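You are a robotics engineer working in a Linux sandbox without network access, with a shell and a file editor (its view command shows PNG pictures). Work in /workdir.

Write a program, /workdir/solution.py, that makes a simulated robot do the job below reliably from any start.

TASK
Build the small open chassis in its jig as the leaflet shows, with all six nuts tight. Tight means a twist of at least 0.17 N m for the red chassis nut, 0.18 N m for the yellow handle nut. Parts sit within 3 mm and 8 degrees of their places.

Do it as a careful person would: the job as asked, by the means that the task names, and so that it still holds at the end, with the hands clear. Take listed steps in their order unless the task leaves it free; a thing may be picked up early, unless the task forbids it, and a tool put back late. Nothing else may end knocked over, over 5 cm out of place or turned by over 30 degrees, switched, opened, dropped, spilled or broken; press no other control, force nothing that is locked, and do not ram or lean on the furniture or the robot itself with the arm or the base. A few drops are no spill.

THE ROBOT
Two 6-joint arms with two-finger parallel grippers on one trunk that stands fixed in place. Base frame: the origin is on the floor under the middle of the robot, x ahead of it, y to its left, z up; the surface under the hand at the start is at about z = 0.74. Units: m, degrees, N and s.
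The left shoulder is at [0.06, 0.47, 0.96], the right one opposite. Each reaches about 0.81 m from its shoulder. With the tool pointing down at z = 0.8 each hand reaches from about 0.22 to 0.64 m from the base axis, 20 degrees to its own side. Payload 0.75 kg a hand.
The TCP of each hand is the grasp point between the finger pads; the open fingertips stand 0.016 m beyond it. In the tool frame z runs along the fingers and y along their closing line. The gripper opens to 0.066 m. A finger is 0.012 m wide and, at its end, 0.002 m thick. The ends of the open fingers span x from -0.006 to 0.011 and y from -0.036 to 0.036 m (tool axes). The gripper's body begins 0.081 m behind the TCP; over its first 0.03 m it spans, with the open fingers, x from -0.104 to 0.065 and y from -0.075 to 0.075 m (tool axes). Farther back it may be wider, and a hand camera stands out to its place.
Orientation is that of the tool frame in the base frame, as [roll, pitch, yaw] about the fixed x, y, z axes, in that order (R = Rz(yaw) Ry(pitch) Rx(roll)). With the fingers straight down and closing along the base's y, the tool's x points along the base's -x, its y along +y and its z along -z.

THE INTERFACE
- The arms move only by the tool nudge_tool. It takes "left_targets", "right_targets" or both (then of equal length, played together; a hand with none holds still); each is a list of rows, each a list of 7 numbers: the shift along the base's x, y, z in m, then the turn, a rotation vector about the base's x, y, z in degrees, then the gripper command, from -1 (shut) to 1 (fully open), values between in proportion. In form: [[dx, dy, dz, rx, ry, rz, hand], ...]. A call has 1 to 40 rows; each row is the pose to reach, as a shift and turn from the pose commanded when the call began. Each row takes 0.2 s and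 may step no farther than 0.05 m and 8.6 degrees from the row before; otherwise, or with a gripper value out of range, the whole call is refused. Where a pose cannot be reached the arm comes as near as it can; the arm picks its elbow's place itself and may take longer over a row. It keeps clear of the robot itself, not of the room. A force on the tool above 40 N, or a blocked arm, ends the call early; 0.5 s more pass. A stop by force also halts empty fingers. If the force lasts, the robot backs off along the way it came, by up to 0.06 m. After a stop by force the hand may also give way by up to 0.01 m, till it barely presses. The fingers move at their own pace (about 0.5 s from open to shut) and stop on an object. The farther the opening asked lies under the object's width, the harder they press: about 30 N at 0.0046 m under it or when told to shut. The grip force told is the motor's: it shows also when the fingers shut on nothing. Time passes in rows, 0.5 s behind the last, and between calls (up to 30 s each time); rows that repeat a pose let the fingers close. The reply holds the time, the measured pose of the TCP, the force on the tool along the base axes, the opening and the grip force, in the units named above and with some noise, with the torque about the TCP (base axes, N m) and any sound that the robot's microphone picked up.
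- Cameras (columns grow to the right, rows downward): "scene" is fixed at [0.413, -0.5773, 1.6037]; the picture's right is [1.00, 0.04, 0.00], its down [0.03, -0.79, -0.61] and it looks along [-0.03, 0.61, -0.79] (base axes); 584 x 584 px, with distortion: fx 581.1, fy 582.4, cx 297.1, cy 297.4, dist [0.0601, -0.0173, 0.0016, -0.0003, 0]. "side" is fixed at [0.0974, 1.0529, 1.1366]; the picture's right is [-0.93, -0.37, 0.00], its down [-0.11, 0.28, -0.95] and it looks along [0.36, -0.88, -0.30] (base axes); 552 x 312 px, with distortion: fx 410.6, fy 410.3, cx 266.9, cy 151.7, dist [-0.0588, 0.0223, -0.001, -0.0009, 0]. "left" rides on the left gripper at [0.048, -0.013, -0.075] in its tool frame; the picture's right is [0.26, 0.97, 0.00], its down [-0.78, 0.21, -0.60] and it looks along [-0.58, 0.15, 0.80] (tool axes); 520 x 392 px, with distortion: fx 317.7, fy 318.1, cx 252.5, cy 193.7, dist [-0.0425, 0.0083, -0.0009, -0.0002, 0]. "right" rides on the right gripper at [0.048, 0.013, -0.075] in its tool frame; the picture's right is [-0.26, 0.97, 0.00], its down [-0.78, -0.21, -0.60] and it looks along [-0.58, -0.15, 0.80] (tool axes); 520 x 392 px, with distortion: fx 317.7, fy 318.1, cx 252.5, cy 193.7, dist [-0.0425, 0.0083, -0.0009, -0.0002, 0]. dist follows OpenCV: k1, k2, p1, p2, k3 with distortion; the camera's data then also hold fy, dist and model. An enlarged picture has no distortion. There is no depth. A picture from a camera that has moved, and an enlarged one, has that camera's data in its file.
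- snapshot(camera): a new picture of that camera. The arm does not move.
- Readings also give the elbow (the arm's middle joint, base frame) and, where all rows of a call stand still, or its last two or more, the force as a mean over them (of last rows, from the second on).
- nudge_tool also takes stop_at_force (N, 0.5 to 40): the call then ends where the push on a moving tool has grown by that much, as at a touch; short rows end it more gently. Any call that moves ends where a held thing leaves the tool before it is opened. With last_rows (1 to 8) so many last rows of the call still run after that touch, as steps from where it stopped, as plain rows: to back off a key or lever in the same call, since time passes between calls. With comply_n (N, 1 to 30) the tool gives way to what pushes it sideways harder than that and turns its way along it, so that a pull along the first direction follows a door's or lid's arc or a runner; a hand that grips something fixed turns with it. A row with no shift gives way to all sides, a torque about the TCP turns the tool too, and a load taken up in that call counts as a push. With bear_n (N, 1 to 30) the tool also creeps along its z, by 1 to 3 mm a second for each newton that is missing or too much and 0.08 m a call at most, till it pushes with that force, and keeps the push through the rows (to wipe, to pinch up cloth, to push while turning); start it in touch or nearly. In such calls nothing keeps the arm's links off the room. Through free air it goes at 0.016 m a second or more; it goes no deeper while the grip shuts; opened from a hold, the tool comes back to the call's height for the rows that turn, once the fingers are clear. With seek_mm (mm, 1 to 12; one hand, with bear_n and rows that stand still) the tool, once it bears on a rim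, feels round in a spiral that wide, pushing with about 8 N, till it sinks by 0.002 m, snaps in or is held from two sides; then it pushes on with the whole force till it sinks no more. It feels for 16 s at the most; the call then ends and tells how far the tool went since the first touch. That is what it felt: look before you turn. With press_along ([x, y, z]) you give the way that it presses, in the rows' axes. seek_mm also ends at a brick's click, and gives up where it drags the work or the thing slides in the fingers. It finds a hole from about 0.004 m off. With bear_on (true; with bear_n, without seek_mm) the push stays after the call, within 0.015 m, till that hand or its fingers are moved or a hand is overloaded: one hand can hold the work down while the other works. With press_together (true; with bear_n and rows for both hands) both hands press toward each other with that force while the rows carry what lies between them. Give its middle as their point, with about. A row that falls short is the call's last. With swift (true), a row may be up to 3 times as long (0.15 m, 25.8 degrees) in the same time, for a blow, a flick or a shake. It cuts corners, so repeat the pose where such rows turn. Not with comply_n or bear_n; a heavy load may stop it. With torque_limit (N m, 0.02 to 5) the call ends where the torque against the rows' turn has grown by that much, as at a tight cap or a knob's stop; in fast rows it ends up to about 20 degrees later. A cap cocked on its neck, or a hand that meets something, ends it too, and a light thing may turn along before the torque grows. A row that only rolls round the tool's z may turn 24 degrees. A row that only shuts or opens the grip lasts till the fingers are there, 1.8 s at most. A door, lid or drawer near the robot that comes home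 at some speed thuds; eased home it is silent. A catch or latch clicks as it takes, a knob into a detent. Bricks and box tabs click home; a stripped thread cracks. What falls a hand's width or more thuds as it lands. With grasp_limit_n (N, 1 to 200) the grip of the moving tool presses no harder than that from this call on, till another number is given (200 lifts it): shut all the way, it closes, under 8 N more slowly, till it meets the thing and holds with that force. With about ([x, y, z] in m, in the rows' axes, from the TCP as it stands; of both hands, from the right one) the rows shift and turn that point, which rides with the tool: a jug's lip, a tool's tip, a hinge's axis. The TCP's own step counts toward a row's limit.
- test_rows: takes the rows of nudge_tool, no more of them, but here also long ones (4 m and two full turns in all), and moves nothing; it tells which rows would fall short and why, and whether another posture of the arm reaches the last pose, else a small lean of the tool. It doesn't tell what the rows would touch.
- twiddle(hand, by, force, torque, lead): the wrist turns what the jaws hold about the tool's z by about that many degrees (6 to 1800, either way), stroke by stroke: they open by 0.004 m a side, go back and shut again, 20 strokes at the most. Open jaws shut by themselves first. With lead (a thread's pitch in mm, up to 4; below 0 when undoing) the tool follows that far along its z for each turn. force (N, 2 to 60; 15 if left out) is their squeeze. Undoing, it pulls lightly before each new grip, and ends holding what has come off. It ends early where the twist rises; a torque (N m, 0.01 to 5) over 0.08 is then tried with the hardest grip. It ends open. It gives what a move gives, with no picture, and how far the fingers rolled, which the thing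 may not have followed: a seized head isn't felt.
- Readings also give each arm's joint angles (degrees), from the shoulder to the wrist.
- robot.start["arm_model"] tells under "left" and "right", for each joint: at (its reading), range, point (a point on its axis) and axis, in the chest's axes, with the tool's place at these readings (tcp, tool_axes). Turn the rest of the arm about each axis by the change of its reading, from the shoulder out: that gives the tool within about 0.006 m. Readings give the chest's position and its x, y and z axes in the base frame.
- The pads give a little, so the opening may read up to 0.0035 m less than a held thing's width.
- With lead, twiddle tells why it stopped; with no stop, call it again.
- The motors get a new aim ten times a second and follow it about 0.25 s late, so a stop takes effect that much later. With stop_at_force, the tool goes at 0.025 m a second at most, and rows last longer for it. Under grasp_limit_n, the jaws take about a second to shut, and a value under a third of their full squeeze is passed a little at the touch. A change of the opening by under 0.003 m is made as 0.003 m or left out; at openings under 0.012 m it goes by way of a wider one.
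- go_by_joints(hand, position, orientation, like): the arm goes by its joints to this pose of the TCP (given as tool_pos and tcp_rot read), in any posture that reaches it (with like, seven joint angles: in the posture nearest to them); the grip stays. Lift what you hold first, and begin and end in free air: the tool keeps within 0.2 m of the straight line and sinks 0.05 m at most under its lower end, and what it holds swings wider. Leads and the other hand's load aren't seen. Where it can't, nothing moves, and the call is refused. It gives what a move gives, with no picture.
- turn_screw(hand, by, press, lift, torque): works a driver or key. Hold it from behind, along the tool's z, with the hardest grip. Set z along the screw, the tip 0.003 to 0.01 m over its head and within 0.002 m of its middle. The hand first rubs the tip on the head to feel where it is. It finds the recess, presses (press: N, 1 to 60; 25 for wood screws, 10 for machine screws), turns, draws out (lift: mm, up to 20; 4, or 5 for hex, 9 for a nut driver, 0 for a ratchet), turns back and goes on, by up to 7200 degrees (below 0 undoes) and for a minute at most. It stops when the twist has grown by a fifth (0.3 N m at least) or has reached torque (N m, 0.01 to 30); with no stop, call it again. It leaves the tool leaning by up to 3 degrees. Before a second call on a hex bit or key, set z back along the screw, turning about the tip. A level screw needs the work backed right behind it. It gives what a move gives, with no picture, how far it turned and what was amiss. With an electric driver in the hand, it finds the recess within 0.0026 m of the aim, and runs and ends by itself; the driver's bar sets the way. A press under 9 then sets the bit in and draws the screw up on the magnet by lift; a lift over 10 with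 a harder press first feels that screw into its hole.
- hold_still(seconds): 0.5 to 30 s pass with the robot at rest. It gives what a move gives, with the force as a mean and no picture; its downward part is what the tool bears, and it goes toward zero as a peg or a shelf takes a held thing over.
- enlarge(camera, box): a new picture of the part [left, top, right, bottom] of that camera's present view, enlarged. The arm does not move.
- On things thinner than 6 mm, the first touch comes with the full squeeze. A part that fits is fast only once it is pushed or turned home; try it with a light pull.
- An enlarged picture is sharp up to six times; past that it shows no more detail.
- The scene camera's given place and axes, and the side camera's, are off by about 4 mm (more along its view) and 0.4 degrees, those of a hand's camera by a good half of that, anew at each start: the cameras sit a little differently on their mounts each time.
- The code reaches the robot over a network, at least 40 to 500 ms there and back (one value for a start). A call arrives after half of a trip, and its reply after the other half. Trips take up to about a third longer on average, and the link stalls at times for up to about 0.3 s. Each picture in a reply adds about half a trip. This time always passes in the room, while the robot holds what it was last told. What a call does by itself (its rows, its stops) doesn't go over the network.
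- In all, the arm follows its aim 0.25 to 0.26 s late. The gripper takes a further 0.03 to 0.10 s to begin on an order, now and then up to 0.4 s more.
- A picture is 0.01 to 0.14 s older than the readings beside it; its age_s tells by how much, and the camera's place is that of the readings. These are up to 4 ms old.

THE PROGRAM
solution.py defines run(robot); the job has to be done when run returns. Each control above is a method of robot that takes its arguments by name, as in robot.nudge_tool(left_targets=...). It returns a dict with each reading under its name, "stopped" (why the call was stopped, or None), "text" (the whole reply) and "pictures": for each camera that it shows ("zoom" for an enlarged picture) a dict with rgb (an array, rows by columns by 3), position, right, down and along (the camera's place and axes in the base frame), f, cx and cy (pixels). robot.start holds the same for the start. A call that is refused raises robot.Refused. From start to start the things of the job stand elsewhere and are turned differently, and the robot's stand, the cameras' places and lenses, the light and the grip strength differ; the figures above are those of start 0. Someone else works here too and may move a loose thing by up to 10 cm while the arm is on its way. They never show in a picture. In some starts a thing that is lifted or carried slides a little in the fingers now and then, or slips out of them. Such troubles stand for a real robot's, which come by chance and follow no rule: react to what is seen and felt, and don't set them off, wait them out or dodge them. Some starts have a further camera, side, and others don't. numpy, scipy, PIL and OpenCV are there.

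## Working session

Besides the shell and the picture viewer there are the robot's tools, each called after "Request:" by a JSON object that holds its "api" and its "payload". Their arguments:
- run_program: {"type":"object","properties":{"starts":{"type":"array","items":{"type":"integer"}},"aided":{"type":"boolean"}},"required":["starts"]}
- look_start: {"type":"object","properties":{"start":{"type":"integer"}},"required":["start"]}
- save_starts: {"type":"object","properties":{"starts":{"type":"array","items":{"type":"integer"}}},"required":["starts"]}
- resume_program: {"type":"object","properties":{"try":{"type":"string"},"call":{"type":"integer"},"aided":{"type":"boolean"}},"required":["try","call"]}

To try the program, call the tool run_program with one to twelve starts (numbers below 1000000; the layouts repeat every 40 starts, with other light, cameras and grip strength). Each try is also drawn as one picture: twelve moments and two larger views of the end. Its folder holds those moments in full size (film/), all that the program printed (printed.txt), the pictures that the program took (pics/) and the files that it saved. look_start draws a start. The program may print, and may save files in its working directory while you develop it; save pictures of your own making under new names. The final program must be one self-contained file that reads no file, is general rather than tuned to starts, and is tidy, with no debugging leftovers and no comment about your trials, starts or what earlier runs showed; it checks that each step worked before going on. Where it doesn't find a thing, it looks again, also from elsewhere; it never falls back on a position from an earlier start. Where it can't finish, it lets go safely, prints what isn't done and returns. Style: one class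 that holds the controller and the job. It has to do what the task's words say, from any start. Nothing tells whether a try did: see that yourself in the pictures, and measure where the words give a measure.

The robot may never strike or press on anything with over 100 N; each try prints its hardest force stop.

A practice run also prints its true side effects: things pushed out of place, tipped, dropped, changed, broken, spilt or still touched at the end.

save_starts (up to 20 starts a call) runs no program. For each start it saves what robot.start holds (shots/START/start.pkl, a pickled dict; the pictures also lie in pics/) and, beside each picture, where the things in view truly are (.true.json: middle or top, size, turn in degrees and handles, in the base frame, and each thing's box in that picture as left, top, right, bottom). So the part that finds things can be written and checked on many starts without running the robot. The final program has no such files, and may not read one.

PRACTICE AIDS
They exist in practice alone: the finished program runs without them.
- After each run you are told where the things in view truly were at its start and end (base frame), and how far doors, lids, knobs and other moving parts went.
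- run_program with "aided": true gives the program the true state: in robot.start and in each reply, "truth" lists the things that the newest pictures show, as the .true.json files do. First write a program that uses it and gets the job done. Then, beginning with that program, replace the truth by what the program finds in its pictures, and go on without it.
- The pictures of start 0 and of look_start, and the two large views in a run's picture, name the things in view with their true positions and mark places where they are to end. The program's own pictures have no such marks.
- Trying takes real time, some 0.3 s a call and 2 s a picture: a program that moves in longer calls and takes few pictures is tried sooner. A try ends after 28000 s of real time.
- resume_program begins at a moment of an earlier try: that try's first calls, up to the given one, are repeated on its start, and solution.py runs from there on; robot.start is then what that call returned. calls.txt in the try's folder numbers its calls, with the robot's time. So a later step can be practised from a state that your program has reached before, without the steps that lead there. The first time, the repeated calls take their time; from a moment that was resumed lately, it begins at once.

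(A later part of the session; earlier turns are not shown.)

```bash
cd /workdir; cat src/f4_handling.py src/f6_job.py
```

```text
    # ------------------------------------------------------------ travelling

    def lowest(self, arm, q):
        """How far over the table the hand and its load are in a posture."""
        gripper, camera, _, _, *load = self.moving_bodies(arm, q)
        return min(apply(body.pose, body.shape.cloud)[:, 2].min() for body in (gripper, camera, *load)) - TABLE

    def route(self, arm, goal):
        """A path that leads up, across over the tops of all loose parts, and down to a posture; None if none is clear."""
        scene = obstacles(self.furniture() + self.standing() + self.moving_bodies(self.other(arm), self.other(arm).q))
        needs = [max(CRUISE - self.lowest(arm, q), 0) for q in (arm.q, goal)]
        routes = []
        for first, last, fold in itertools.product((0, 0.04, 0.08, 0.16), (0, 0.04, 0.08, 0.16), (0, 0.35, 0.7, 1)):
            up, down = hoist(arm.q, needs[0] + first), hoist(goal, needs[1] + last)[::-1]
            routes.append((up, [up[-1], folded(up[-1], fold), folded(down[0], fold), down[0]], down))
        routes.sort(key=lambda legs: leg_lengths(sum(legs, [])).sum())
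        for room, (up, across, down) in itertools.product((14 * MM, 6 * MM), routes):
            postures = sweep(across, 0.02)
            postures = [postures[k] for k in np.argsort(np.arange(len(postures)) * 0.618034 % 1)]
            if all(leeway(q) > -2 * DEG and self.lowest(arm, q) > CRUISE - 0.01
                   and clearance(self.moving_bodies(arm, q), scene, 0.02) > room for q in postures):
                return [q for leg in (up, across, down) if leg_lengths(leg).sum() > MM for q in sweep(leg)] + [goal]
        return None

    def travel(self, arm, goal, gap=None):
        """Goes to a posture, and there sets the fingers to a gap."""
        arm.base = moved(arm.shoulder, arm.errors[6:12])
        self.update_tool(arm)
        path = self.route(arm, goal)
        if path is None:
            raise RuntimeError(f"the {arm.hand} arm finds no clear way")
        self.follow(arm, path, learn=0.2)
        self.expect(arm, self.tool_at(arm, goal), 0.012)
        if gap is not None and abs(gap - arm.gap) > 2 * MM:
            self.set_gap(arm, gap)

    def parkings(self, arm):
        """Folded postures out of the way; those first that hide least of the table's middle from the fixed cameras."""
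        middle = level_grid(np.arange(0.3, 0.66, 0.03), np.arange(-0.24, 0.3, 0.03)) + EZ * (TABLE + 0.05)
        postures = [np.array([np.sign(arm.base[1, 3]) * swing, -35, 125, 0, 80, 0]) * DEG for swing in (60, 90, 30, 0)]
        return sorted(postures, key=lambda q: sum(hidden(middle, eye.pose[:3, 3], world_solids(self.arm_bodies(arm, q))).sum()
                                                  for eye in self.eyes.values()))

    def park(self, arm):
        if np.abs(arm.q - arm.parking).max() > 5 * DEG:
            self.travel(arm, arm.parking)

    # ------------------------------------------------------------ measuring

    def fit(self, views, movers, start=3 * MM):
        """Fits the views' eyes, what is built so far, and the movers, each of which comes with its doubt."""
        built = [part for part in self.placed() if not any(part is body for body, _ in movers)]
        movers = movers + [(part, on_table(0.5 * MM, 0.6 * DEG)) for part in built]
        bodies = [body for body, _ in movers]
        priors = [(thing, thing.pose, doubt) for thing, doubt in movers + [(view.eye, view.eye.doubt) for view in views]]
        return fit_edges(views, [self.jig] + bodies, priors, [self.leaflet] + self.standing(*bodies), start)

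    def correct(self, arm, eye):
        """Sets the arm's whole frame off so that its camera is where it was measured; this holds nearby."""
        held = arm.held and arm.held.pose
        arm.base = eye.pose @ inverse(self.tool_at(arm, eye.q) @ arm.mount) @ arm.base
        if arm.held:
            arm.grasp = inverse(self.tool_at(arm, eye.q)) @ held
        self.update_tool(arm)

    def confirm(self, arm, part):
        """Finds a part anew from above it, since it or its neighbours may have been moved."""
        before, spots = part.pose, self.table_spots(2.5 * MM)
        views = [self.look(arm.hand), self.look_round("scene", core_of(part), 0.13)]
        self.doubt_parts(self.loose(), views)
        self.forget(part)
        guesses = [new_body(part.kind, before) for _ in range(2)]
        for view, guess in zip(views, guesses):
            fit_edges([view], [guess], [(guess, before, lying_doubt(part, 8 * MM, 8 * DEG))], self.masks(), 5 * MM)
        found = [guess for guess in guesses if guess.match > MATCHED]
        for view in views:
            found += self.candidates(view, spots[norm(spots - before[:3, 3] * [1, 1, 0] - EZ * TABLE) < 0.13], False)
        known = len(self.parts)
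        self.adopt(found, views, MATCHED + 0.06)
        near = [new for new in self.parts[known:] if new.kind == part.kind and norm((new.pose - before)[:3, 3]) < 12 * MM]
        if not near:
            raise RuntimeError(f"the {KINDS[part.kind].title} is not where it was")
        self.forget(near[0])
        self.parts.append(part)
        part.pose = min(near[0].pose @ like_turns(part.kind), key=lambda turned: norm(difference(turned, before)[3:]))

    def locate(self, arm, part, start):
        """Measures a loose part and its neighbours with the hand's own camera."""
        view = self.look(arm.hand, box_corners(part), 0.012 + start)
        near = [other for other in self.loose() if other is not part and in_picture(view, project(view, box_corners(other))[0]).any()]
        movers = [(part, lying_doubt(part, 2 * start, 6 * DEG))] + [(other, on_table(3 * MM, 3 * DEG)) for other in near]
        self.fit([view], movers, start)
        self.correct(arm, view.eye)
        if part.match < 0.3:
            raise RuntimeError(f"the hand's camera does not see the {KINDS[part.kind].title}")

    def sight_part(self, arm, part, doubt):
        """Measures the hand's camera against a part that the other hand holds."""
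        view = self.look(arm.hand, box_corners(part), doubt + 0.01)
        expected, eyes = view.eye.pose, []
        for shift in (-0.5, 0, 0.5):
            view.eye = Record(pose=expected @ pose(EZ * shift * doubt), q=arm.q)
            aim_roughly(view, part, doubt)
            fit_edges([view], [part], [(view.eye, view.eye.pose, in_space(doubt / 2, 3 * DEG))], start=4 * MM)
            eyes.append(view.eye)
        eye = max(eyes, key=lambda eye: eye.match)
        if eye.match < 0.35:
            raise RuntimeError(f"the {arm.hand} hand's camera does not see the {KINDS[part.kind].title}")
        self.correct(arm, eye)

    def measure(self, arm, part, goal, thorough=False):
        """Measures a part in or at the hand against the jig and what is built in it, with every camera that sees it.
        Where it is not found at once, or if asked to be thorough, it also tries slips in the fingers."""
        points, before = np.vstack([box_corners(part), box_corners(new_body(part.kind, goal))]), part.pose
        views = [self.look(camera, points, 0.03) for camera in (arm.hand, *self.eyes)]
        self.fit(views, [(part, in_space(2 * MM, 2 * DEG))])
        if arm.held and (thorough or part.match < 0.5):
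            tips = arm.tool @ pose(FINGERTIP)
            slips = [new_body(part.kind, tips @ pose(np.array([x, 0, z]) * MM, rot_y(tilt * DEG)) @ inverse(tips) @ before)
                     for x, z, tilt in itertools.product((-16, -8, 0, 8, 16), (-8, 0, 8), (-24, -12, 0, 12, 24))]
            for slip in slips:
                fit_edges(views, [slip], [(slip, slip.pose, in_space(4 * MM, 6 * DEG))], self.masks(), 4 * MM)
            part.pose = max([part, *slips], key=lambda body: body.match * body.seen / (body.seen + 20)).pose
            self.fit(views, [(part, in_space(2 * MM, 2 * DEG))], 2 * MM)
        if part.match < 0.35:
            part.pose = before
            raise RuntimeError(f"the cameras do not see the {KINDS[part.kind].title} where it should be")
        self.correct(arm, views[0].eye)
        for eye in self.eyes.values():
            eye.doubt = eye.covariance + in_space(0.1 * MM, 0.005 * DEG)

    def seat_for(self, name, nominal):
        """A nominal seat, shifted and turned onto the pegs as they stand."""
        holes = apply(nominal, KINDS[name].holes)
        pegs = [(peg, part) for part in self.placed() for peg in apply(part.pose, KINDS[part.kind].pegs)]
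        mates = [min(pegs, key=lambda peg: norm((peg[0] - hole)[:2])) for hole in holes] if name != "foot" else []
        if not mates:
            return nominal
        ends = np.array([peg for peg, _ in mates])
        heading = np.arctan2(*(ends[-1] - ends[0])[1::-1]) if len(ends) > 1 else yaw_of(mates[0][1].pose)
        turn = 0 if KINDS[name].nut else wrap(heading - yaw_of(nominal), np.pi / 2)
        return moved(nominal, np.r_[(ends - holes).mean(0)[:2], 0, 0, 0, turn])

    @staticmethod
    def height_over(part, seat):
        """How far the higher of the part's holes is over its seat."""
        return apply(part.pose, KINDS[part.kind].holes)[:, 2].max() - seat[2, 3]

    # ------------------------------------------------------------ taking and leaving

    def pick(self, carry):
        arm, part = carry.arm, carry.source.part
        self.park(self.other(arm))
        self.focus, grasp, tips = core_of(part), inverse(part.pose) @ carry.take, pose(FINGERTIP)
        gap, q = carry.width + 2 * carry.source.play, self.joints_to(arm, carry.take)
        postures = sorted(self.viewpoints(arm, self.focus, (0.22, 0.27, 0.33)), key=lambda other: leg_lengths([q, other])[0])
        self.travel(arm, next((other for other in postures[:6] if self.route(arm, other)), hoist(q, CRUISE)[-1]), FULL_GAP)
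        self.confirm(arm, part)
        if (clearance(self.hand_bodies(arm, part.pose @ grasp, gap), self.scene(part)) < 0
                or leeway(self.joints_to(arm, part.pose @ grasp)) < -DEG):
            raise RuntimeError(f"the {KINDS[part.kind].title} cannot be taken as planned")
        self.set_gap(arm, gap)
        self.travel(arm, self.joints_to(arm, backed(part.pose @ grasp, 0.048)))
        self.locate(arm, part, 4 * MM)
        goal = part.pose @ grasp @ tips
        self.move(arm, backed(part.pose @ grasp, 0.033), raised(part.pose @ grasp, 5 * MM), step=0.012)
        self.expect(arm, raised(part.pose @ grasp, 5 * MM), 6 * MM)
        self.settle(arm, tips, goal, 0.02, 1.2 * MM)
        self.dip(arm, tips, goal[2, 3] + 0.5 * MM)
        self.seize(carry, grasp)
        self.rise(arm, 0.03)

    def seize(self, carry, grasp):
        """Shuts the fingers on a part; the grasp is the tool's pose as planned, in the part's frame."""
        arm, part = carry.arm, carry.source.part
        self.set_gap(arm, 0, rows=4, grasp_limit_n=200)
        if not carry.width - 4 * MM < arm.gap < carry.width + 3 * MM:
            raise RuntimeError(f"the fingers did not close on the {KINDS[part.kind].title}")
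        centred = inverse(arm.tool) @ part.pose
        centred[1, 3] -= apply(centred, grasp[:3, 3])[1]
        arm.held, arm.grasp, arm.carry = part, centred, carry

    def hand_over(self, giver, carry):
        """Passes the held part to the other hand, whose camera finds it first. The empty hand then backs away."""
        part, taker, grasp = giver.held, carry.arm, inverse(carry.source.where) @ carry.take
        self.travel(giver, carry.source.posture)
        self.set_gap(taker, carry.width + 2 * OPEN_PLAY)
        self.travel(taker, self.joints_to(taker, part.pose @ grasp @ STAND_OFF))
        try:
            for share, doubt in ((0.5, 0.025), (0, 8 * MM)):
                self.sight_part(taker, part, doubt)
                self.close_in(taker, between(part.pose @ grasp, part.pose @ grasp @ STAND_OFF, share), 2 * MM)
            self.seize(carry, grasp)
            giver.held = None
        finally:
            empty, width = (giver, giver.carry.width) if taker.held else (taker, carry.width)
            self.set_gap(empty, width + 2 * OPEN_PLAY, rows=3)
            self.move(empty, empty.tool @ STAND_OFF, step=0.012)

    def deliver(self, arm):
        """Takes the held part to its place, or to a spot on the table; if it is held so that neither can be done, the other
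        hand takes it over."""
        part, rests = arm.held, KINDS[arm.held.kind].rests
        self.park(self.other(arm))
        landing = self.landing(arm, rests[:1])
        arm.carry.tries += 1
        if landing is None and arm.carry.tries < 4:
            self.rise(arm, max(CRUISE - self.lowest(arm, arm.q), 0.01))
            self.measure(arm, part, part.pose, True)
            carry = self.meeting(arm)
            if carry:
                return self.hand_over(arm, carry)
        landing = landing or self.landing(arm, rests)
        if landing is None:
            raise RuntimeError(f"the {KINDS[part.kind].title} cannot be put down anywhere")
        if landing.place is None:
            self.put_down(arm, landing.goal)
        else:
            self.insert(arm, landing.goal)
        if arm.carry.tries == 1:
            self.shun(arm.carry, -1)

    def put_down(self, arm, goal):
        self.travel(arm, self.joints_to(arm, raised(goal, 0.015) @ inverse(arm.grasp)))
        with contextlib.suppress(RuntimeError):
            self.measure(arm, arm.held, goal)
        self.move(arm, raised(goal, 4 * MM) @ inverse(arm.grasp), raised(goal, -1.5 * MM) @ inverse(arm.grasp), step=4 * MM)
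        part = self.release(arm, goal)
        self.locate(arm, part, 4 * MM)

    def insert(self, arm, nominal):
        """Sets the held part over its pegs or pocket, sees that it has entered, and lowers it onto its seat."""
        part, kind = arm.held, KINDS[arm.held.kind]
        self.travel(arm, self.joints_to(arm, raised(nominal, kind.depth + 0.012) @ inverse(arm.grasp)))
        self.measure(arm, part, nominal, arm.carry.tries > 1)
        for attempt, probe in enumerate(PROBES):
            seat = self.enter(arm, nominal, probe)
            if self.height_over(part, seat) < kind.depth - ENTERED:
                break
            self.move(arm, raised(arm.tool, 8 * MM), step=4 * MM)
            self.measure(arm, part, nominal, attempt == 1)
        else:
            raise RuntimeError(f"the {kind.title} does not enter its place")
        self.push_home(arm, seat)
        self.release(arm, raised(seat, NUT_RUN - 2 * MM) if kind.nut else seat)
        self.measure(arm, part, seat)
        part.place, part.tight, part.tries = self.place_of(part), False, []
        if part.place is None:
            raise RuntimeError(f"the {kind.title} has not stayed in its place")
        part.pose = pose([*part.pose[:2, 3], (part.pose if kind.nut else seat)[2, 3]], rot_z(yaw_of(part.pose)))

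    def enter(self, arm, nominal, probe):
        """Lines the held part up just over its pegs, or by a probe's offset beside them, and dips it; returns its seat."""
        part, kind = arm.held, KINDS[arm.held.kind]
        for count in range(4):
            seat, before = self.seat_for(part.kind, nominal), part.pose
            self.settle(arm, arm.grasp, pose(probe + EZ * kind.depth) @ seat, kind.lever, 0.35 * MM)
            if count and norm(difference(part.pose, before) * [1, 1, 1, 0.1, 0.1, 0.1]) < 3 * MM:
                break
            self.measure(arm, part, nominal)
        for depth in (3 * MM, 5 * MM):
            self.dip(arm, arm.grasp, seat[2, 3] + kind.depth - depth)
            self.measure(arm, part, nominal)
            if not 0.4 * MM < kind.depth - self.height_over(part, seat) < ENTERED:
                break
        return self.seat_for(part.kind, nominal)

    def push_home(self, arm, seat):
        """Slides the held part down its pegs; where it catches, it is wriggled. A nut goes only as far as the thread."""
        part, kind = arm.held, KINDS[arm.held.kind]
        end = raised(seat, NUT_RUN - 1.5 * MM) if kind.nut else seat
        for attempt in range(4):
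            height = self.height_over(part, end)
            if height > 1.2 * MM:
                wriggle = [pose([x * MM, y * MM, height - 2 * MM], rot_z(yaw * MM / (kind.lever + 0.01)))
                           for x, y, yaw in attempt * np.array([[1, 1, 1], [-1, 1, -1], [-1, -1, 1], [1, -1, -1]])]
                steps = [*(wriggle if attempt else []), pose([0, 0, -1.5 * MM])]
                self.move(arm, *(end @ step @ inverse(arm.grasp) for step in steps), step=2 * MM if attempt else 6 * MM)
                self.measure(arm, part, seat)
            if self.height_over(part, end) <= (SEATED - 0.2 * MM if attempt else 1.2 * MM):
                return
        raise RuntimeError(f"the {kind.title} does not go down onto its seat")

    def release(self, arm, where):
        """Lets go of the held part, which is to stay where it is said to be, and lifts the hand off it."""
        part, arm.held = arm.held, None
        part.pose, self.focus = where, where[:3, 3]
        self.set_gap(arm, arm.carry.width + 2 * RELEASE_PLAY, rows=3)
        self.withdraw(arm)
        return part

    # ------------------------------------------------------------ the leaflet's steps

    def prepare(self):
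        """Finds the jig and the leaflet, measures cameras and arms against the jig, and finds the parts."""
        for arm in self.arms.values():
            self.take_aim(arm)
            self.calibrate_mount(arm)
        for k, camera in itertools.product(range(4), self.eyes):
            for arm in self.arms.values():
                arm.parking = self.parkings(arm)[k]
                self.follow(arm, sweep([arm.q, arm.parking]), learn=0.2)
            self.jig = self.find_jig(camera)
            if self.jig.match > MATCHED:
                break
        else:
            raise RuntimeError("the jig is not in sight")
        self.leaflet = new_body("leaflet", self.jig.pose @ pose([0.12, 0, 0]))
        self.calibrate_eyes()
        self.find_leaflet()
        for arm in self.arms.values():
            self.calibrate_arm(arm)
            self.park(arm)
        self.survey()
        self.prepared = True

    def take_stock(self):
        """After a setback: frees and lifts the hands, and looks at what has become of the parts."""
        focus = self.focus
        for arm in self.arms.values():
            if arm.held and not self.holds(arm):
                focus = arm.tool[:3, 3]
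                self.forget(arm.held)
                arm.held = None
        for arm in self.arms.values():
            if not arm.held and arm.grip < -0.99:
                self.set_gap(arm, arm.gap + 2 * OPEN_PLAY, rows=3)
            if self.lowest(arm, arm.q) < CRUISE - 0.01:
                self.rise(arm, CRUISE - self.lowest(arm, arm.q))
        if not any(arm.held for arm in self.arms.values()):
            self.survey(focus)

    def next_step(self):
        """Does what comes next by the leaflet, and tells whether there was anything to do."""
        holders = [arm for arm in self.arms.values() if arm.held]
        slack = [part for part in self.placed() if KINDS[part.kind].nut and not part.tight]
        name = next((name for name in KINDS if self.open_places(name)), None)
        if holders:
            self.deliver(holders[0])
        elif slack:
            self.tighten(slack[0])
        elif name and not self.loose(name):
            raise RuntimeError(f"a {KINDS[name].title} is not to be found")
        elif name:
            carry = self.plan(name)
            self.shun(carry, 1)
            self.pick(carry)
        return bool(holders or slack or name)

    def build(self):
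        """Works through the steps, taking stock after each setback, and ends with free hands."""
        idle, done = 0, 0
        while idle < 24:
            try:
                if not self.prepared:
                    self.prepare()
                elif self.upset:
                    self.take_stock()
                elif not self.next_step():
                    break
                self.upset = False
            except (RuntimeError, ValueError, self.robot.Refused) as setback:
                self.report(setback)
                self.upset = True
            progress = sum(1 + part.tight for part in self.placed())
            idle, done = (0, progress) if progress > done else (idle + 1, done)
        self.leave()

    def report(self, setback):
        print(f"Setback: {setback}")

    def leave(self):
        """Puts down what is still held, takes the hands away, and says what is not done."""
        for arm in self.arms.values():
            try:
                if arm.held:
                    arm.carry.tries = 3
                    self.deliver(arm)
                if self.prepared:
                    self.park(arm)
            except (RuntimeError, ValueError, self.robot.Refused) as setback:
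                self.report(setback)
        undone = [f"{len(self.open_places(name))} x {kind.title} not in place" for name, kind in KINDS.items() if self.open_places(name)]
        undone += [f"{KINDS[part.kind].title} not tight" for part in self.placed() if KINDS[part.kind].nut and not part.tight]
        print("Not done: " + "; ".join(undone) if undone else "The chassis is built and its six nuts are tight.")


def run(robot):
    ChassisBuilder(robot).build()
```

```bash
cd /workdir; cat src/f2_seeing.py src/f2b_survey.py
```

```text
    # ------------------------------------------------------------ seeing

    def other(self, arm):
        return self.arms[HANDS[arm.hand == "left"]]

    def arm_bodies(self, arm, q=None, gap=None):
        """The gripper, its camera, the upper arm and the forearm."""
        upper, fore, tool = (arm.base @ frame for frame in links(self.bent(arm.errors, arm.q if q is None else q)))
        shapes = draw_gripper(round((arm.gap if gap is None else gap) / MM)), CAMERA_SHAPES[arm.hand], *LINK_SHAPES
        return [Record(shape=shape, pose=frame, blur=2 * MM) for shape, frame in zip(shapes, (tool, tool, upper, fore))]

    def screens(self):
        """The robot, as far as it can hide things."""
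        return [body for arm in self.arms.values() for body in self.arm_bodies(arm)]

    def eye_of(self, camera):
        if camera in self.eyes:
            return self.eyes[camera]
        arm = self.arms[camera]
        return Record(pose=arm.tool @ arm.mount, q=arm.q, doubt=in_space(1.5 * MM, 0.25 * DEG))

    def window(self, camera, eye, points, margin):
        """The box of a camera's picture that holds the points with a margin round them, or None."""
        lens = self.lenses[camera]
        size = np.array(lens.rgb.shape[1::-1])
        pixels, depth = project(Record(eye=eye, f=lens.f, centre=lens.centre), points)
        room = (margin * lens.f / depth)[:, None]
        low, high = np.maximum((pixels - room).min(0), 0), np.minimum((pixels + room).max(0), size)
        if (high - low).min() < 8:
            return None
        span = np.ceil(size * np.clip(((high - low) / size).max(), 1 / 6, 1))
        corner = np.clip((low + high - span) / 2, 0, size - span).round()
        return [int(v) for v in (*corner, *(corner + span))]

    def look(self, camera, points=None, margin=0.01, eye=None):
        """A new view from a camera, enlarged to the points if there are any."""
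        eye = eye or self.eye_of(camera)
        whole = [0, 0, *self.lenses[camera].rgb.shape[1::-1]]
        box = whole if points is None else self.window(camera, eye, np.reshape(points, (-1, 3)), margin) or whole
        picture = next(iter(self.robot.enlarge(camera=camera, box=box)["pictures"].values()))
        if camera in self.arms:
            arm = self.arms[camera]
            tool = inverse(arm.shoulder) @ camera_pose(picture) @ inverse(arm.given_mount)
            arm.q = arm.q + np.linalg.lstsq(np.vstack([jacobian(arm.q), 0.02 * np.eye(6)]),
                                            np.r_[difference(tool, forward(arm.q)), np.zeros(6)], rcond=None)[0]
            self.update_tool(arm)
            eye.pose, eye.q = arm.tool @ arm.mount, arm.q
        return make_view(picture, eye, self.screens())

    def find_jig(self, camera):
        """Looks for the wooden plate; its pose then is the frame that all else is measured in."""
        xs, ys = np.arange(0.2, 0.8, 0.004), np.arange(-0.45, 0.55, 0.004)
        image, valid = plan_view(self.look(camera), TABLE + JIG_TOP * MM, xs, ys)
        wood = (paint_match(WOOD, image) * valid).astype(np.float32)
        score = cv2.boxFilter(wood, -1, (61, 43)) * 2.4 - cv2.boxFilter(wood, -1, (73, 55)) * 1.6
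        i, j = np.unravel_index(score.argmax(), score.shape)
        guess = pose([xs[i], ys[j], TABLE])
        view = self.look(camera, box_corners(new_body("jig", guess)), 0.03)
        tries = [new_body("jig", guess @ pose(shift, rot_z(yaw * DEG)))
                 for yaw in (0, -8, 8) for shift in level_grid((-0.02, 0, 0.02), (-0.02, 0, 0.02))]
        for jig in tries:
            fit_edges([view], [jig], [(jig, jig.pose, on_table(0.02, 0.2))], start=8 * MM)
        return max(tries, key=lambda jig: jig.match)

    def find_leaflet(self):
        """Fits the leaflet, which leans behind the jig and must not be touched."""
        views = [self.look(camera) for camera in self.eyes]
        tries = [new_body("leaflet", self.jig.pose @ pose(shift)) for shift in level_grid((0.11, 0.13), np.linspace(-0.08, 0.08, 11))]
        for leaflet in tries:
            fit_edges(views, [leaflet], [(leaflet, leaflet.pose, on_table(0.015, 1 * DEG))], start=8 * MM)
        self.leaflet = max(tries, key=lambda leaflet: leaflet.match)

    def calibrate_mount(self, arm):
        """Finds how the hand's camera truly sits, from the fingers' edges."""
        eye = Record(pose=arm.mount)
        view = self.look(arm.hand)
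        view.eye, view.screens = eye, []
        fingers = Record(shape=draw_gripper(round(arm.gap / MM, 1)), pose=np.eye(4))
        fit_edges([view], [fingers], [(eye, arm.given_mount, in_space(1.7 * MM, 0.15 * DEG))], start=4 * MM)
        if fingers.match > 0.3:
            arm.mount = eye.pose

    def viewing_tool(self, arm, spot, distance, yaw, lean):
        """The tool pose whose camera sees a spot from a distance, a little above the middle of its picture."""
        turn = tool_turn(yaw, lean)
        return pose(spot - turn @ apply(arm.mount, unit(np.array([0, -0.2, 1])) * distance), turn)

    def sight_jig(self, arm, doubt):
        """Measures the hand's camera against the jig and learns the arm's errors from it."""
        view = self.look(arm.hand, box_corners(self.jig), doubt + 0.01)
        eye, expected = view.eye, view.eye.pose
        if doubt > 0.01:
            aim_roughly(view, self.jig, doubt)
        fit_edges([view], [self.jig], [(eye, expected, in_space(0.02, 0.1))], start=6 * MM)
        if eye.match > MATCHED:
            self.learn_sighting(arm, eye)

    def viewpoints(self, arm, spot, distances):
        """Postures, high and clear of the furniture, from which the hand's camera sees a spot; steep views first."""
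        heading, scene, postures = np.arctan2(*(spot - arm.base[:3, 3])[1::-1]), obstacles(self.furniture()), []
        for lean, yaw, distance in itertools.product(range(-20, 46, 10), (0, -20, 20, -40, 40, -60, 60), distances):
            q = self.joints_to(arm, self.viewing_tool(arm, spot, distance, heading + yaw * DEG, lean * DEG))
            if leeway(q) > 8 * DEG and self.lowest(arm, q) > 0.15 and clearance(self.moving_bodies(arm, q), scene, 0.06) > 0.05:
                postures.append(q)
        return np.array(postures)

    def calibrate_arm(self, arm):
        """Sights the jig from five postures that are as unlike as can be."""
        postures = self.viewpoints(arm, self.jig.pose[:3, 3], (0.25, 0.3, 0.36))
        apart = -norm(postures - postures.mean(0))
        for count in range(9):
            q = postures[apart.argmax()]
            apart = np.minimum(apart, norm(postures - q)) if count else norm(postures - q)
            if self.route(arm, q):
                self.travel(arm, q)
                self.sight_jig(arm, 0.04 if len(arm.sightings) < 2 else 8 * MM)
            if len(arm.sightings) >= 5:
                return
        raise RuntimeError(f"the {arm.hand} hand's camera does not find the jig")

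    def calibrate_eyes(self):
        """Measures the fixed cameras against the jig."""
        for camera, eye in self.eyes.items():
            view = self.look(camera, box_corners(self.jig), 0.03)
            if camera != "scene":
                aim_roughly(view, self.jig, 0.02)
            self.fit([view], [], 4 * MM)
            eye.doubt = eye.covariance + in_space(0.3 * MM, 0.02 * DEG)

    # ------------------------------------------------------------ finding the parts

    def missing(self, name):
        return len(KINDS[name].places) - sum(part.kind == name for part in self.parts)

    def placed(self, name=None):
        return [part for part in self.standing() if part.place is not None and name in (None, part.kind)]

    def loose(self, name=None):
        return [part for part in self.standing() if part.place is None and name in (None, part.kind)]

    def open_places(self, name):
        return [place for place in KINDS[name].places if not any(part.place is place for part in self.placed(name))]

    def forget(self, part):
        self.parts = [other for other in self.parts if other is not part]

    def over_jig(self, points):
        return (np.abs(apply(inverse(self.jig.pose), points)[..., :2]) < [0.09, 0.125]).all(-1)

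    def table_spots(self, step):
        return apply(self.jig.pose, level_grid(np.arange(-0.225, 0.305, step), np.arange(-0.53, 0.53, step)))

    def masks(self, *left_out):
        """The known things, a little larger than they are, so that they hide their own edges from a search."""
        return [self.leaflet] + [Record(shape=part.shape, pose=part.pose, blur=1.5 * MM) for part in self.standing(*left_out)]

    def candidates(self, view, spots, toppled):
        """Where the view suggests that missing parts are; toppled ones may lie any way up, and on what is built."""
        spots = spots[in_picture(view, project(view, spots)[0], -60)]
        if not len(spots):
            return []
        maps, over = search_maps(view, view.f / np.median(project(view, spots)[1])), self.over_jig(spots)
        tops = [JIG_TOP] + [top for name, top in SHELVES if self.placed(name)]
        levels = [spots[~over]] + [spots[over] + EZ * top * MM for top in tops if toppled]
        solids = world_solids([self.leaflet, *view.screens, *self.standing()])
        found = [part for name, kind in KINDS.items() if self.missing(name) for rest in kind.rests[:None if toppled else 1]
                 for level in levels for part in search(view, maps, name, rest, level, solids, self.missing(name) + 2)]
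        for part in found:
            fit_edges([view], [part], [(part, part.pose, on_table(3 * MM, 4 * DEG))], [self.leaflet], 1.2 * MM)
        return [part for part in found if part.match > 0.4]

    def place_of(self, part):
        """The open place that a part sits in, or None; a nut may still have to be run down."""
        kind = KINDS[part.kind]
        for place in self.open_places(part.kind):
            off = inverse(self.jig.pose @ place) @ part.pose
            if (norm(off[:2, 3]) < 4.5 * MM and -SEATED < off[2, 3] < (NUT_RUN + MM if kind.nut else SEATED)
                    and tilt_of(off) < 6 * DEG and abs(wrap(yaw_of(off), 2 * np.pi / kind.turns)) < 7.6 * DEG):
                return place
        return None

    def adopt(self, candidates, views, least=FOUND):
        """Takes the candidates that the views agree on for parts, the surest first; they then explain their edges.
        In doubt, a part stands upright."""
        distinct = []
        for part in sorted(candidates, key=lambda part: -part.match * part.seen / (part.seen + 20)):
            if all(other.kind != part.kind or norm(core_of(other) - core_of(part)) > 8 * MM
                   or norm(other.pose[:3, 2] - part.pose[:3, 2]) > 0.1 for other in distinct):
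                part.worth, part.judged = np.inf, None
                distinct.append(part)
        while distinct:
            part = distinct.pop(int(np.argmax([part.worth for part in distinct])))
            if not self.missing(part.kind) or overlaps(part, [self.leaflet] + self.loose()):
                continue
            if part.judged == len(self.parts):
                part.place = self.place_of(part)
                self.parts.append(part)
                continue
            match = agreement(views, part, self.masks())
            part.worth, part.judged = match - 0.04 * (tilt_of(part.pose) > DEG) - 0.04 * is_toppled(part), len(self.parts)
            if match > least:
                distinct.append(part)

    def covered(self, part):
        """Whether a later part is built on over this one, which then cannot have left its place."""
        def spots(body):
            return apply(body.pose, np.vstack([KINDS[body.kind].holes, KINDS[body.kind].pegs]))[:, :2]
        return part.place is not None and any(norm(spots(part)[:, None] - spots(other)).min() < 5 * MM
                                              for other in self.placed() if other.place[2, 3] > part.place[2, 3])

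    def doubt_parts(self, parts, views):
        """Forgets those of the parts that the views should show plainly but do not."""
        for part in parts:
            others, matches = [self.leaflet] + self.standing(part), []
            for view in views:
                shown = len(visible_samples(view, part, world_solids([part, *others, *view.screens])).pick)
                if (view.f * MM / norm(view.eye.pose[:3, 3] - part.pose[:3, 3]) > 0.7
                        and shown > max(20, 0.6 * len(visible_samples(boundless(view), part, world_solids([part])).pick))):
                    matches.append(agreement([view], part, others, 4 * MM))
            if max(matches, default=1) < (MATCHED if part.place is None else 0.3):
                self.forget(part)

    def in_sight(self, view, spots):
        solids = world_solids([self.leaflet, *view.screens])
        return np.all([in_picture(view, project(view, points)[0], 10) & ~hidden(points, view.eye.pose[:3, 3], solids)
                       for points in (spots, spots + EZ * 0.05)], axis=0)

    def look_round(self, camera, spot, span=0.16):
        return self.look(camera, spot + span * level_grid((-1, 1), (-1, 1)) + EZ * 0.03, 0.02)

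    def overlook(self, spot, spots, wanted):
        """Takes a hand's camera to where it sees most of the wanted spots, and returns its view."""
        arm = min(self.arms.values(), key=lambda arm: (arm.held is not None, norm(arm.base[:3, 3] - spot)))
        self.park(self.other(arm))

        def worth(q):
            lens, eye = self.lenses[arm.hand], Record(pose=self.tool_at(arm, q) @ arm.mount)
            view = Record(eye=eye, f=lens.f, centre=lens.centre, rgb=lens.rgb, screens=self.arm_bodies(arm, q, FULL_GAP))
            return (wanted * np.minimum(0.4 / norm(spots - eye.pose[:3, 3]), 1) ** 4) @ self.in_sight(view, spots)
        postures = sorted(self.viewpoints(arm, spot, (0.3, 0.38)), key=worth, reverse=True)
        q = next((q for q in postures[:8] if self.route(arm, q)), None)
        if q is not None:
            self.travel(arm, q, FULL_GAP)
        return self.look_round(arm.hand, spot)

    def survey(self, focus=None):
        """Looks from ever new places till every part is found. A focus is where something went wrong."""
        spots, fine = self.table_spots(0.02), self.table_spots(2.5 * MM)
        if focus is None:
            wanted = 1.0 - self.over_jig(spots)
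            tiles = [apply(self.jig.pose, [x, side * y, 0]) for side in (-1, 1) for x, y in ((-0.07, 0.14), (-0.09, 0.4), (0.16, 0.38))]
            fresh = [self.look_round("scene", tile) for tile in tiles]
        else:
            focus = np.r_[focus[:2], TABLE]
            wanted = 0.02 + np.exp(-(norm(spots - focus) / 0.12) ** 2)
            fresh = [self.overlook(focus, spots, wanted)] + [self.look_round(camera, focus) for camera in self.eyes]
        wanted[hidden(spots - EZ * MM, self.leaflet.pose[:3, 3] + EZ * 10, world_solids([self.leaflet]))] = 0
        views, found = [], []
        for count in range(12):
            views += fresh
            self.doubt_parts([part for part in self.standing() if not self.covered(part)], fresh)
            toppled = focus is not None or count > 5
            for view in fresh:
                wanted[self.in_sight(view, spots)] *= 0.2
                found += self.candidates(view, fine, toppled)
            self.adopt(found + (self.askew(found, views) if toppled else []), views, FOUND - 0.01 * count)
            if not any(self.missing(name) for name in KINDS):
                return
            spot = spots[(np.exp(-(norm(spots[:, None] - spots) / 0.08) ** 2) @ wanted).argmax()]
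            fresh = [self.overlook(spot, spots, wanted), self.look_round("scene", spot)]
            wanted *= 1 - 0.5 * np.exp(-(norm(spots - spot) / 0.1) ** 2)

    def askew(self, found, views):
        """Further candidates: those found and those at the next open places, set free to shift and tilt."""
        guesses = [part for part in found if self.missing(part.kind)]
        guesses += [new_body(name, raised(self.jig.pose @ place, height)) for name in KINDS if self.missing(name)
                    for place in self.open_places(name) for height in np.arange(0, KINDS[name].depth + 5 * MM, 6 * MM)]
        parts = [new_body(guess.kind, guess.pose) for guess in guesses]
        for part in parts:
            fit_edges(views, [part], [(part, part.pose, in_space(5 * MM, 8 * DEG))], self.masks(), 5 * MM)
        return [part for part in parts if part.match > 0.4]
```

```bash
cd /workdir; awk '$1>=1260 && $1<=1300' runs/032_start81/log.txt | sed 's/  */ /g' | cut -c1-700
```

```text
1260 2092s fit122 carrier m=0.67 n=465 d [0.8 -1.2 -0.3 -0.1 -0.1 0.0] sd [0.1 0.2 0.2 0.1 0.3 0.1] eyes [0.64, 0.59, 0.74] [0.7 -0.8 -0.1 -0.2 0.2 -0.1] 0.3s
1260 2092s measured carrier [-2.0 -0.2 13.4 -0.2 -0.2 0.0] F [0.5 1.1 3.9] gap 16.9
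1264 2098s fit123 carrier m=0.64 n=207 d [0.6 -0.1 -0.0 0.0 -0.0 0.3] sd [1.4 1.4 0.0 0.0 0.0 0.2] eyes [0.59] [-0.2 0.3 0.7 -0.4 0.1 0.0] 0.2s
1264 2098s DELIVERED carrier [-189.1 -200.4 0.0 -0.0 0.0 -89.7] False
1265 2099s DUMP
1265 2099s PLAN carrier left cost 1.5 w 18.000000000000004 tip [-20.0 0.0 3.4] lean 10 from [-189.1 -200.4 0.0 -0.0 0.0 -89.7] to [-0.1 35.0 42.6 0.0 0.0 0.0] 0.2s
1267 2112s travel right [-90.0 -35.0 125.0 0.0 80.0 0.0] [0.4 0.0 -0.2 -0.2 -0.0 0.4] 0.5s
1270 2125s travel left [-66.1 32.5 70.6 2.2 77.3 22.2] [0.1 -0.0 0.0 0.0 -0.1 0.2] 0.4s
1274 2131s travel left [-64.1 43.0 73.4 -3.2 55.1 30.5] [-0.1 -0.1 -0.1 0.1 -0.0 -0.1] 0.2s
1275 2131s fit124 carrier m=0.17 n=61 d [-1.9 5.1 -0.0 -0.0 0.0 -0.7] sd [1.4 1.4 0.0 0.0 0.0 0.3] eyes [0.26] [0.4 -0.3 -1.9 -0.2 0.1 0.0] 0.2s
1275 2131s SETBACK RuntimeError("the hand's camera does not see the board carrier") < next_step:2383 next_step:2307 next_step:2154 pick:2268 pick:1845 locate:1776
1276 2133s DUMP
1279 2146s travel left [60.0 -35.0 125.0 0.0 80.0 0.0] [-0.1 -0.4 -0.0 0.1 -0.1 -0.5] 0.3s
1282 2160s travel right [63.8 23.9 78.4 1.1 85.7 3.0] [0.1 0.0 -0.1 0.0 0.1 -0.1] 0.4s
1285 2160s SURVEY [279.9 -58.5 744.5] missing {} 65s
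1285 2160s upright[85.5 440.3 0.0 0.0] upright[-97.1 318.3 0.0 0.0] yellow[102.8 -392.0 -0.0 0.0] yellow[152.0 -357.9 -0.0 0.0] handle[-19.4 -192.0 10.3 92.0] foot*[60.8 -89.0 8.3 0.0] foot*[-59.6 -88.9 8.3 0.0] foot*[60.7 90.9 8.2 0.0] foot*[-60.1 90.4 8.2 0.0] long*[59.3 -0.6 22.4 0.0] long*[-61.1 -1.0 22.4 0.0] cross*[-0.6 -90.1 42.6 0.0] cross*[-0.3 90.3 42.6 0.0] red*[60.4 -90.1 62.8 0.5] red*[-59.9 -90.1 62.8 0.3] red*[59.9 90.1 62.8 0.3] red*[-60.4 89.6 62.8 0.4] carrier*[0.0 -36.3 42.5 0.0] carrier[0.1 -39.8 47.4 3.4]
1286 2192s DUMP
1286 2192s PLAN carrier left cost 1.2 w 18.000000000000004 tip [-40.0 0.0 2.5] lean 0 from [0.1 -39.8 47.4 0.3 -3.4 -2.7] to [-0.1 35.0 42.6 0.0 0.0 0.0] 0.2s
1288 2204s travel right [-90.0 -35.0 125.0 0.0 80.0 0.0] [0.3 -0.1 -0.0 -0.1 0.0 0.1] 0.4s
1291 2216s travel left [-45.5 38.6 59.6 2.2 82.3 -42.6] [0.1 -0.2 0.2 0.2 0.1 -0.1] 0.4s
1295 2220s travel left [-44.0 41.6 65.8 2.1 73.7 -42.3] [0.2 0.0 -0.2 0.1 -0.1 0.2] 0.1s
1296 2220s fit125 carrier m=0.60 n=265 d [-0.3 4.0 -0.0 0.0 0.0 -0.7] sd [0.1 0.2 0.0 0.0 0.0 0.1] eyes [0.62] [-0.7 1.0 2.8 0.2 -0.1 -0.3] 0.3s
1297 2222s settle 0 q3 69 [1.0 -0.8 6.0 0.1 0.0 -0.0]
1300 2227s picked gap 16.9 sq 29.3 tips in part [-40.2 0.1 2.2]
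```

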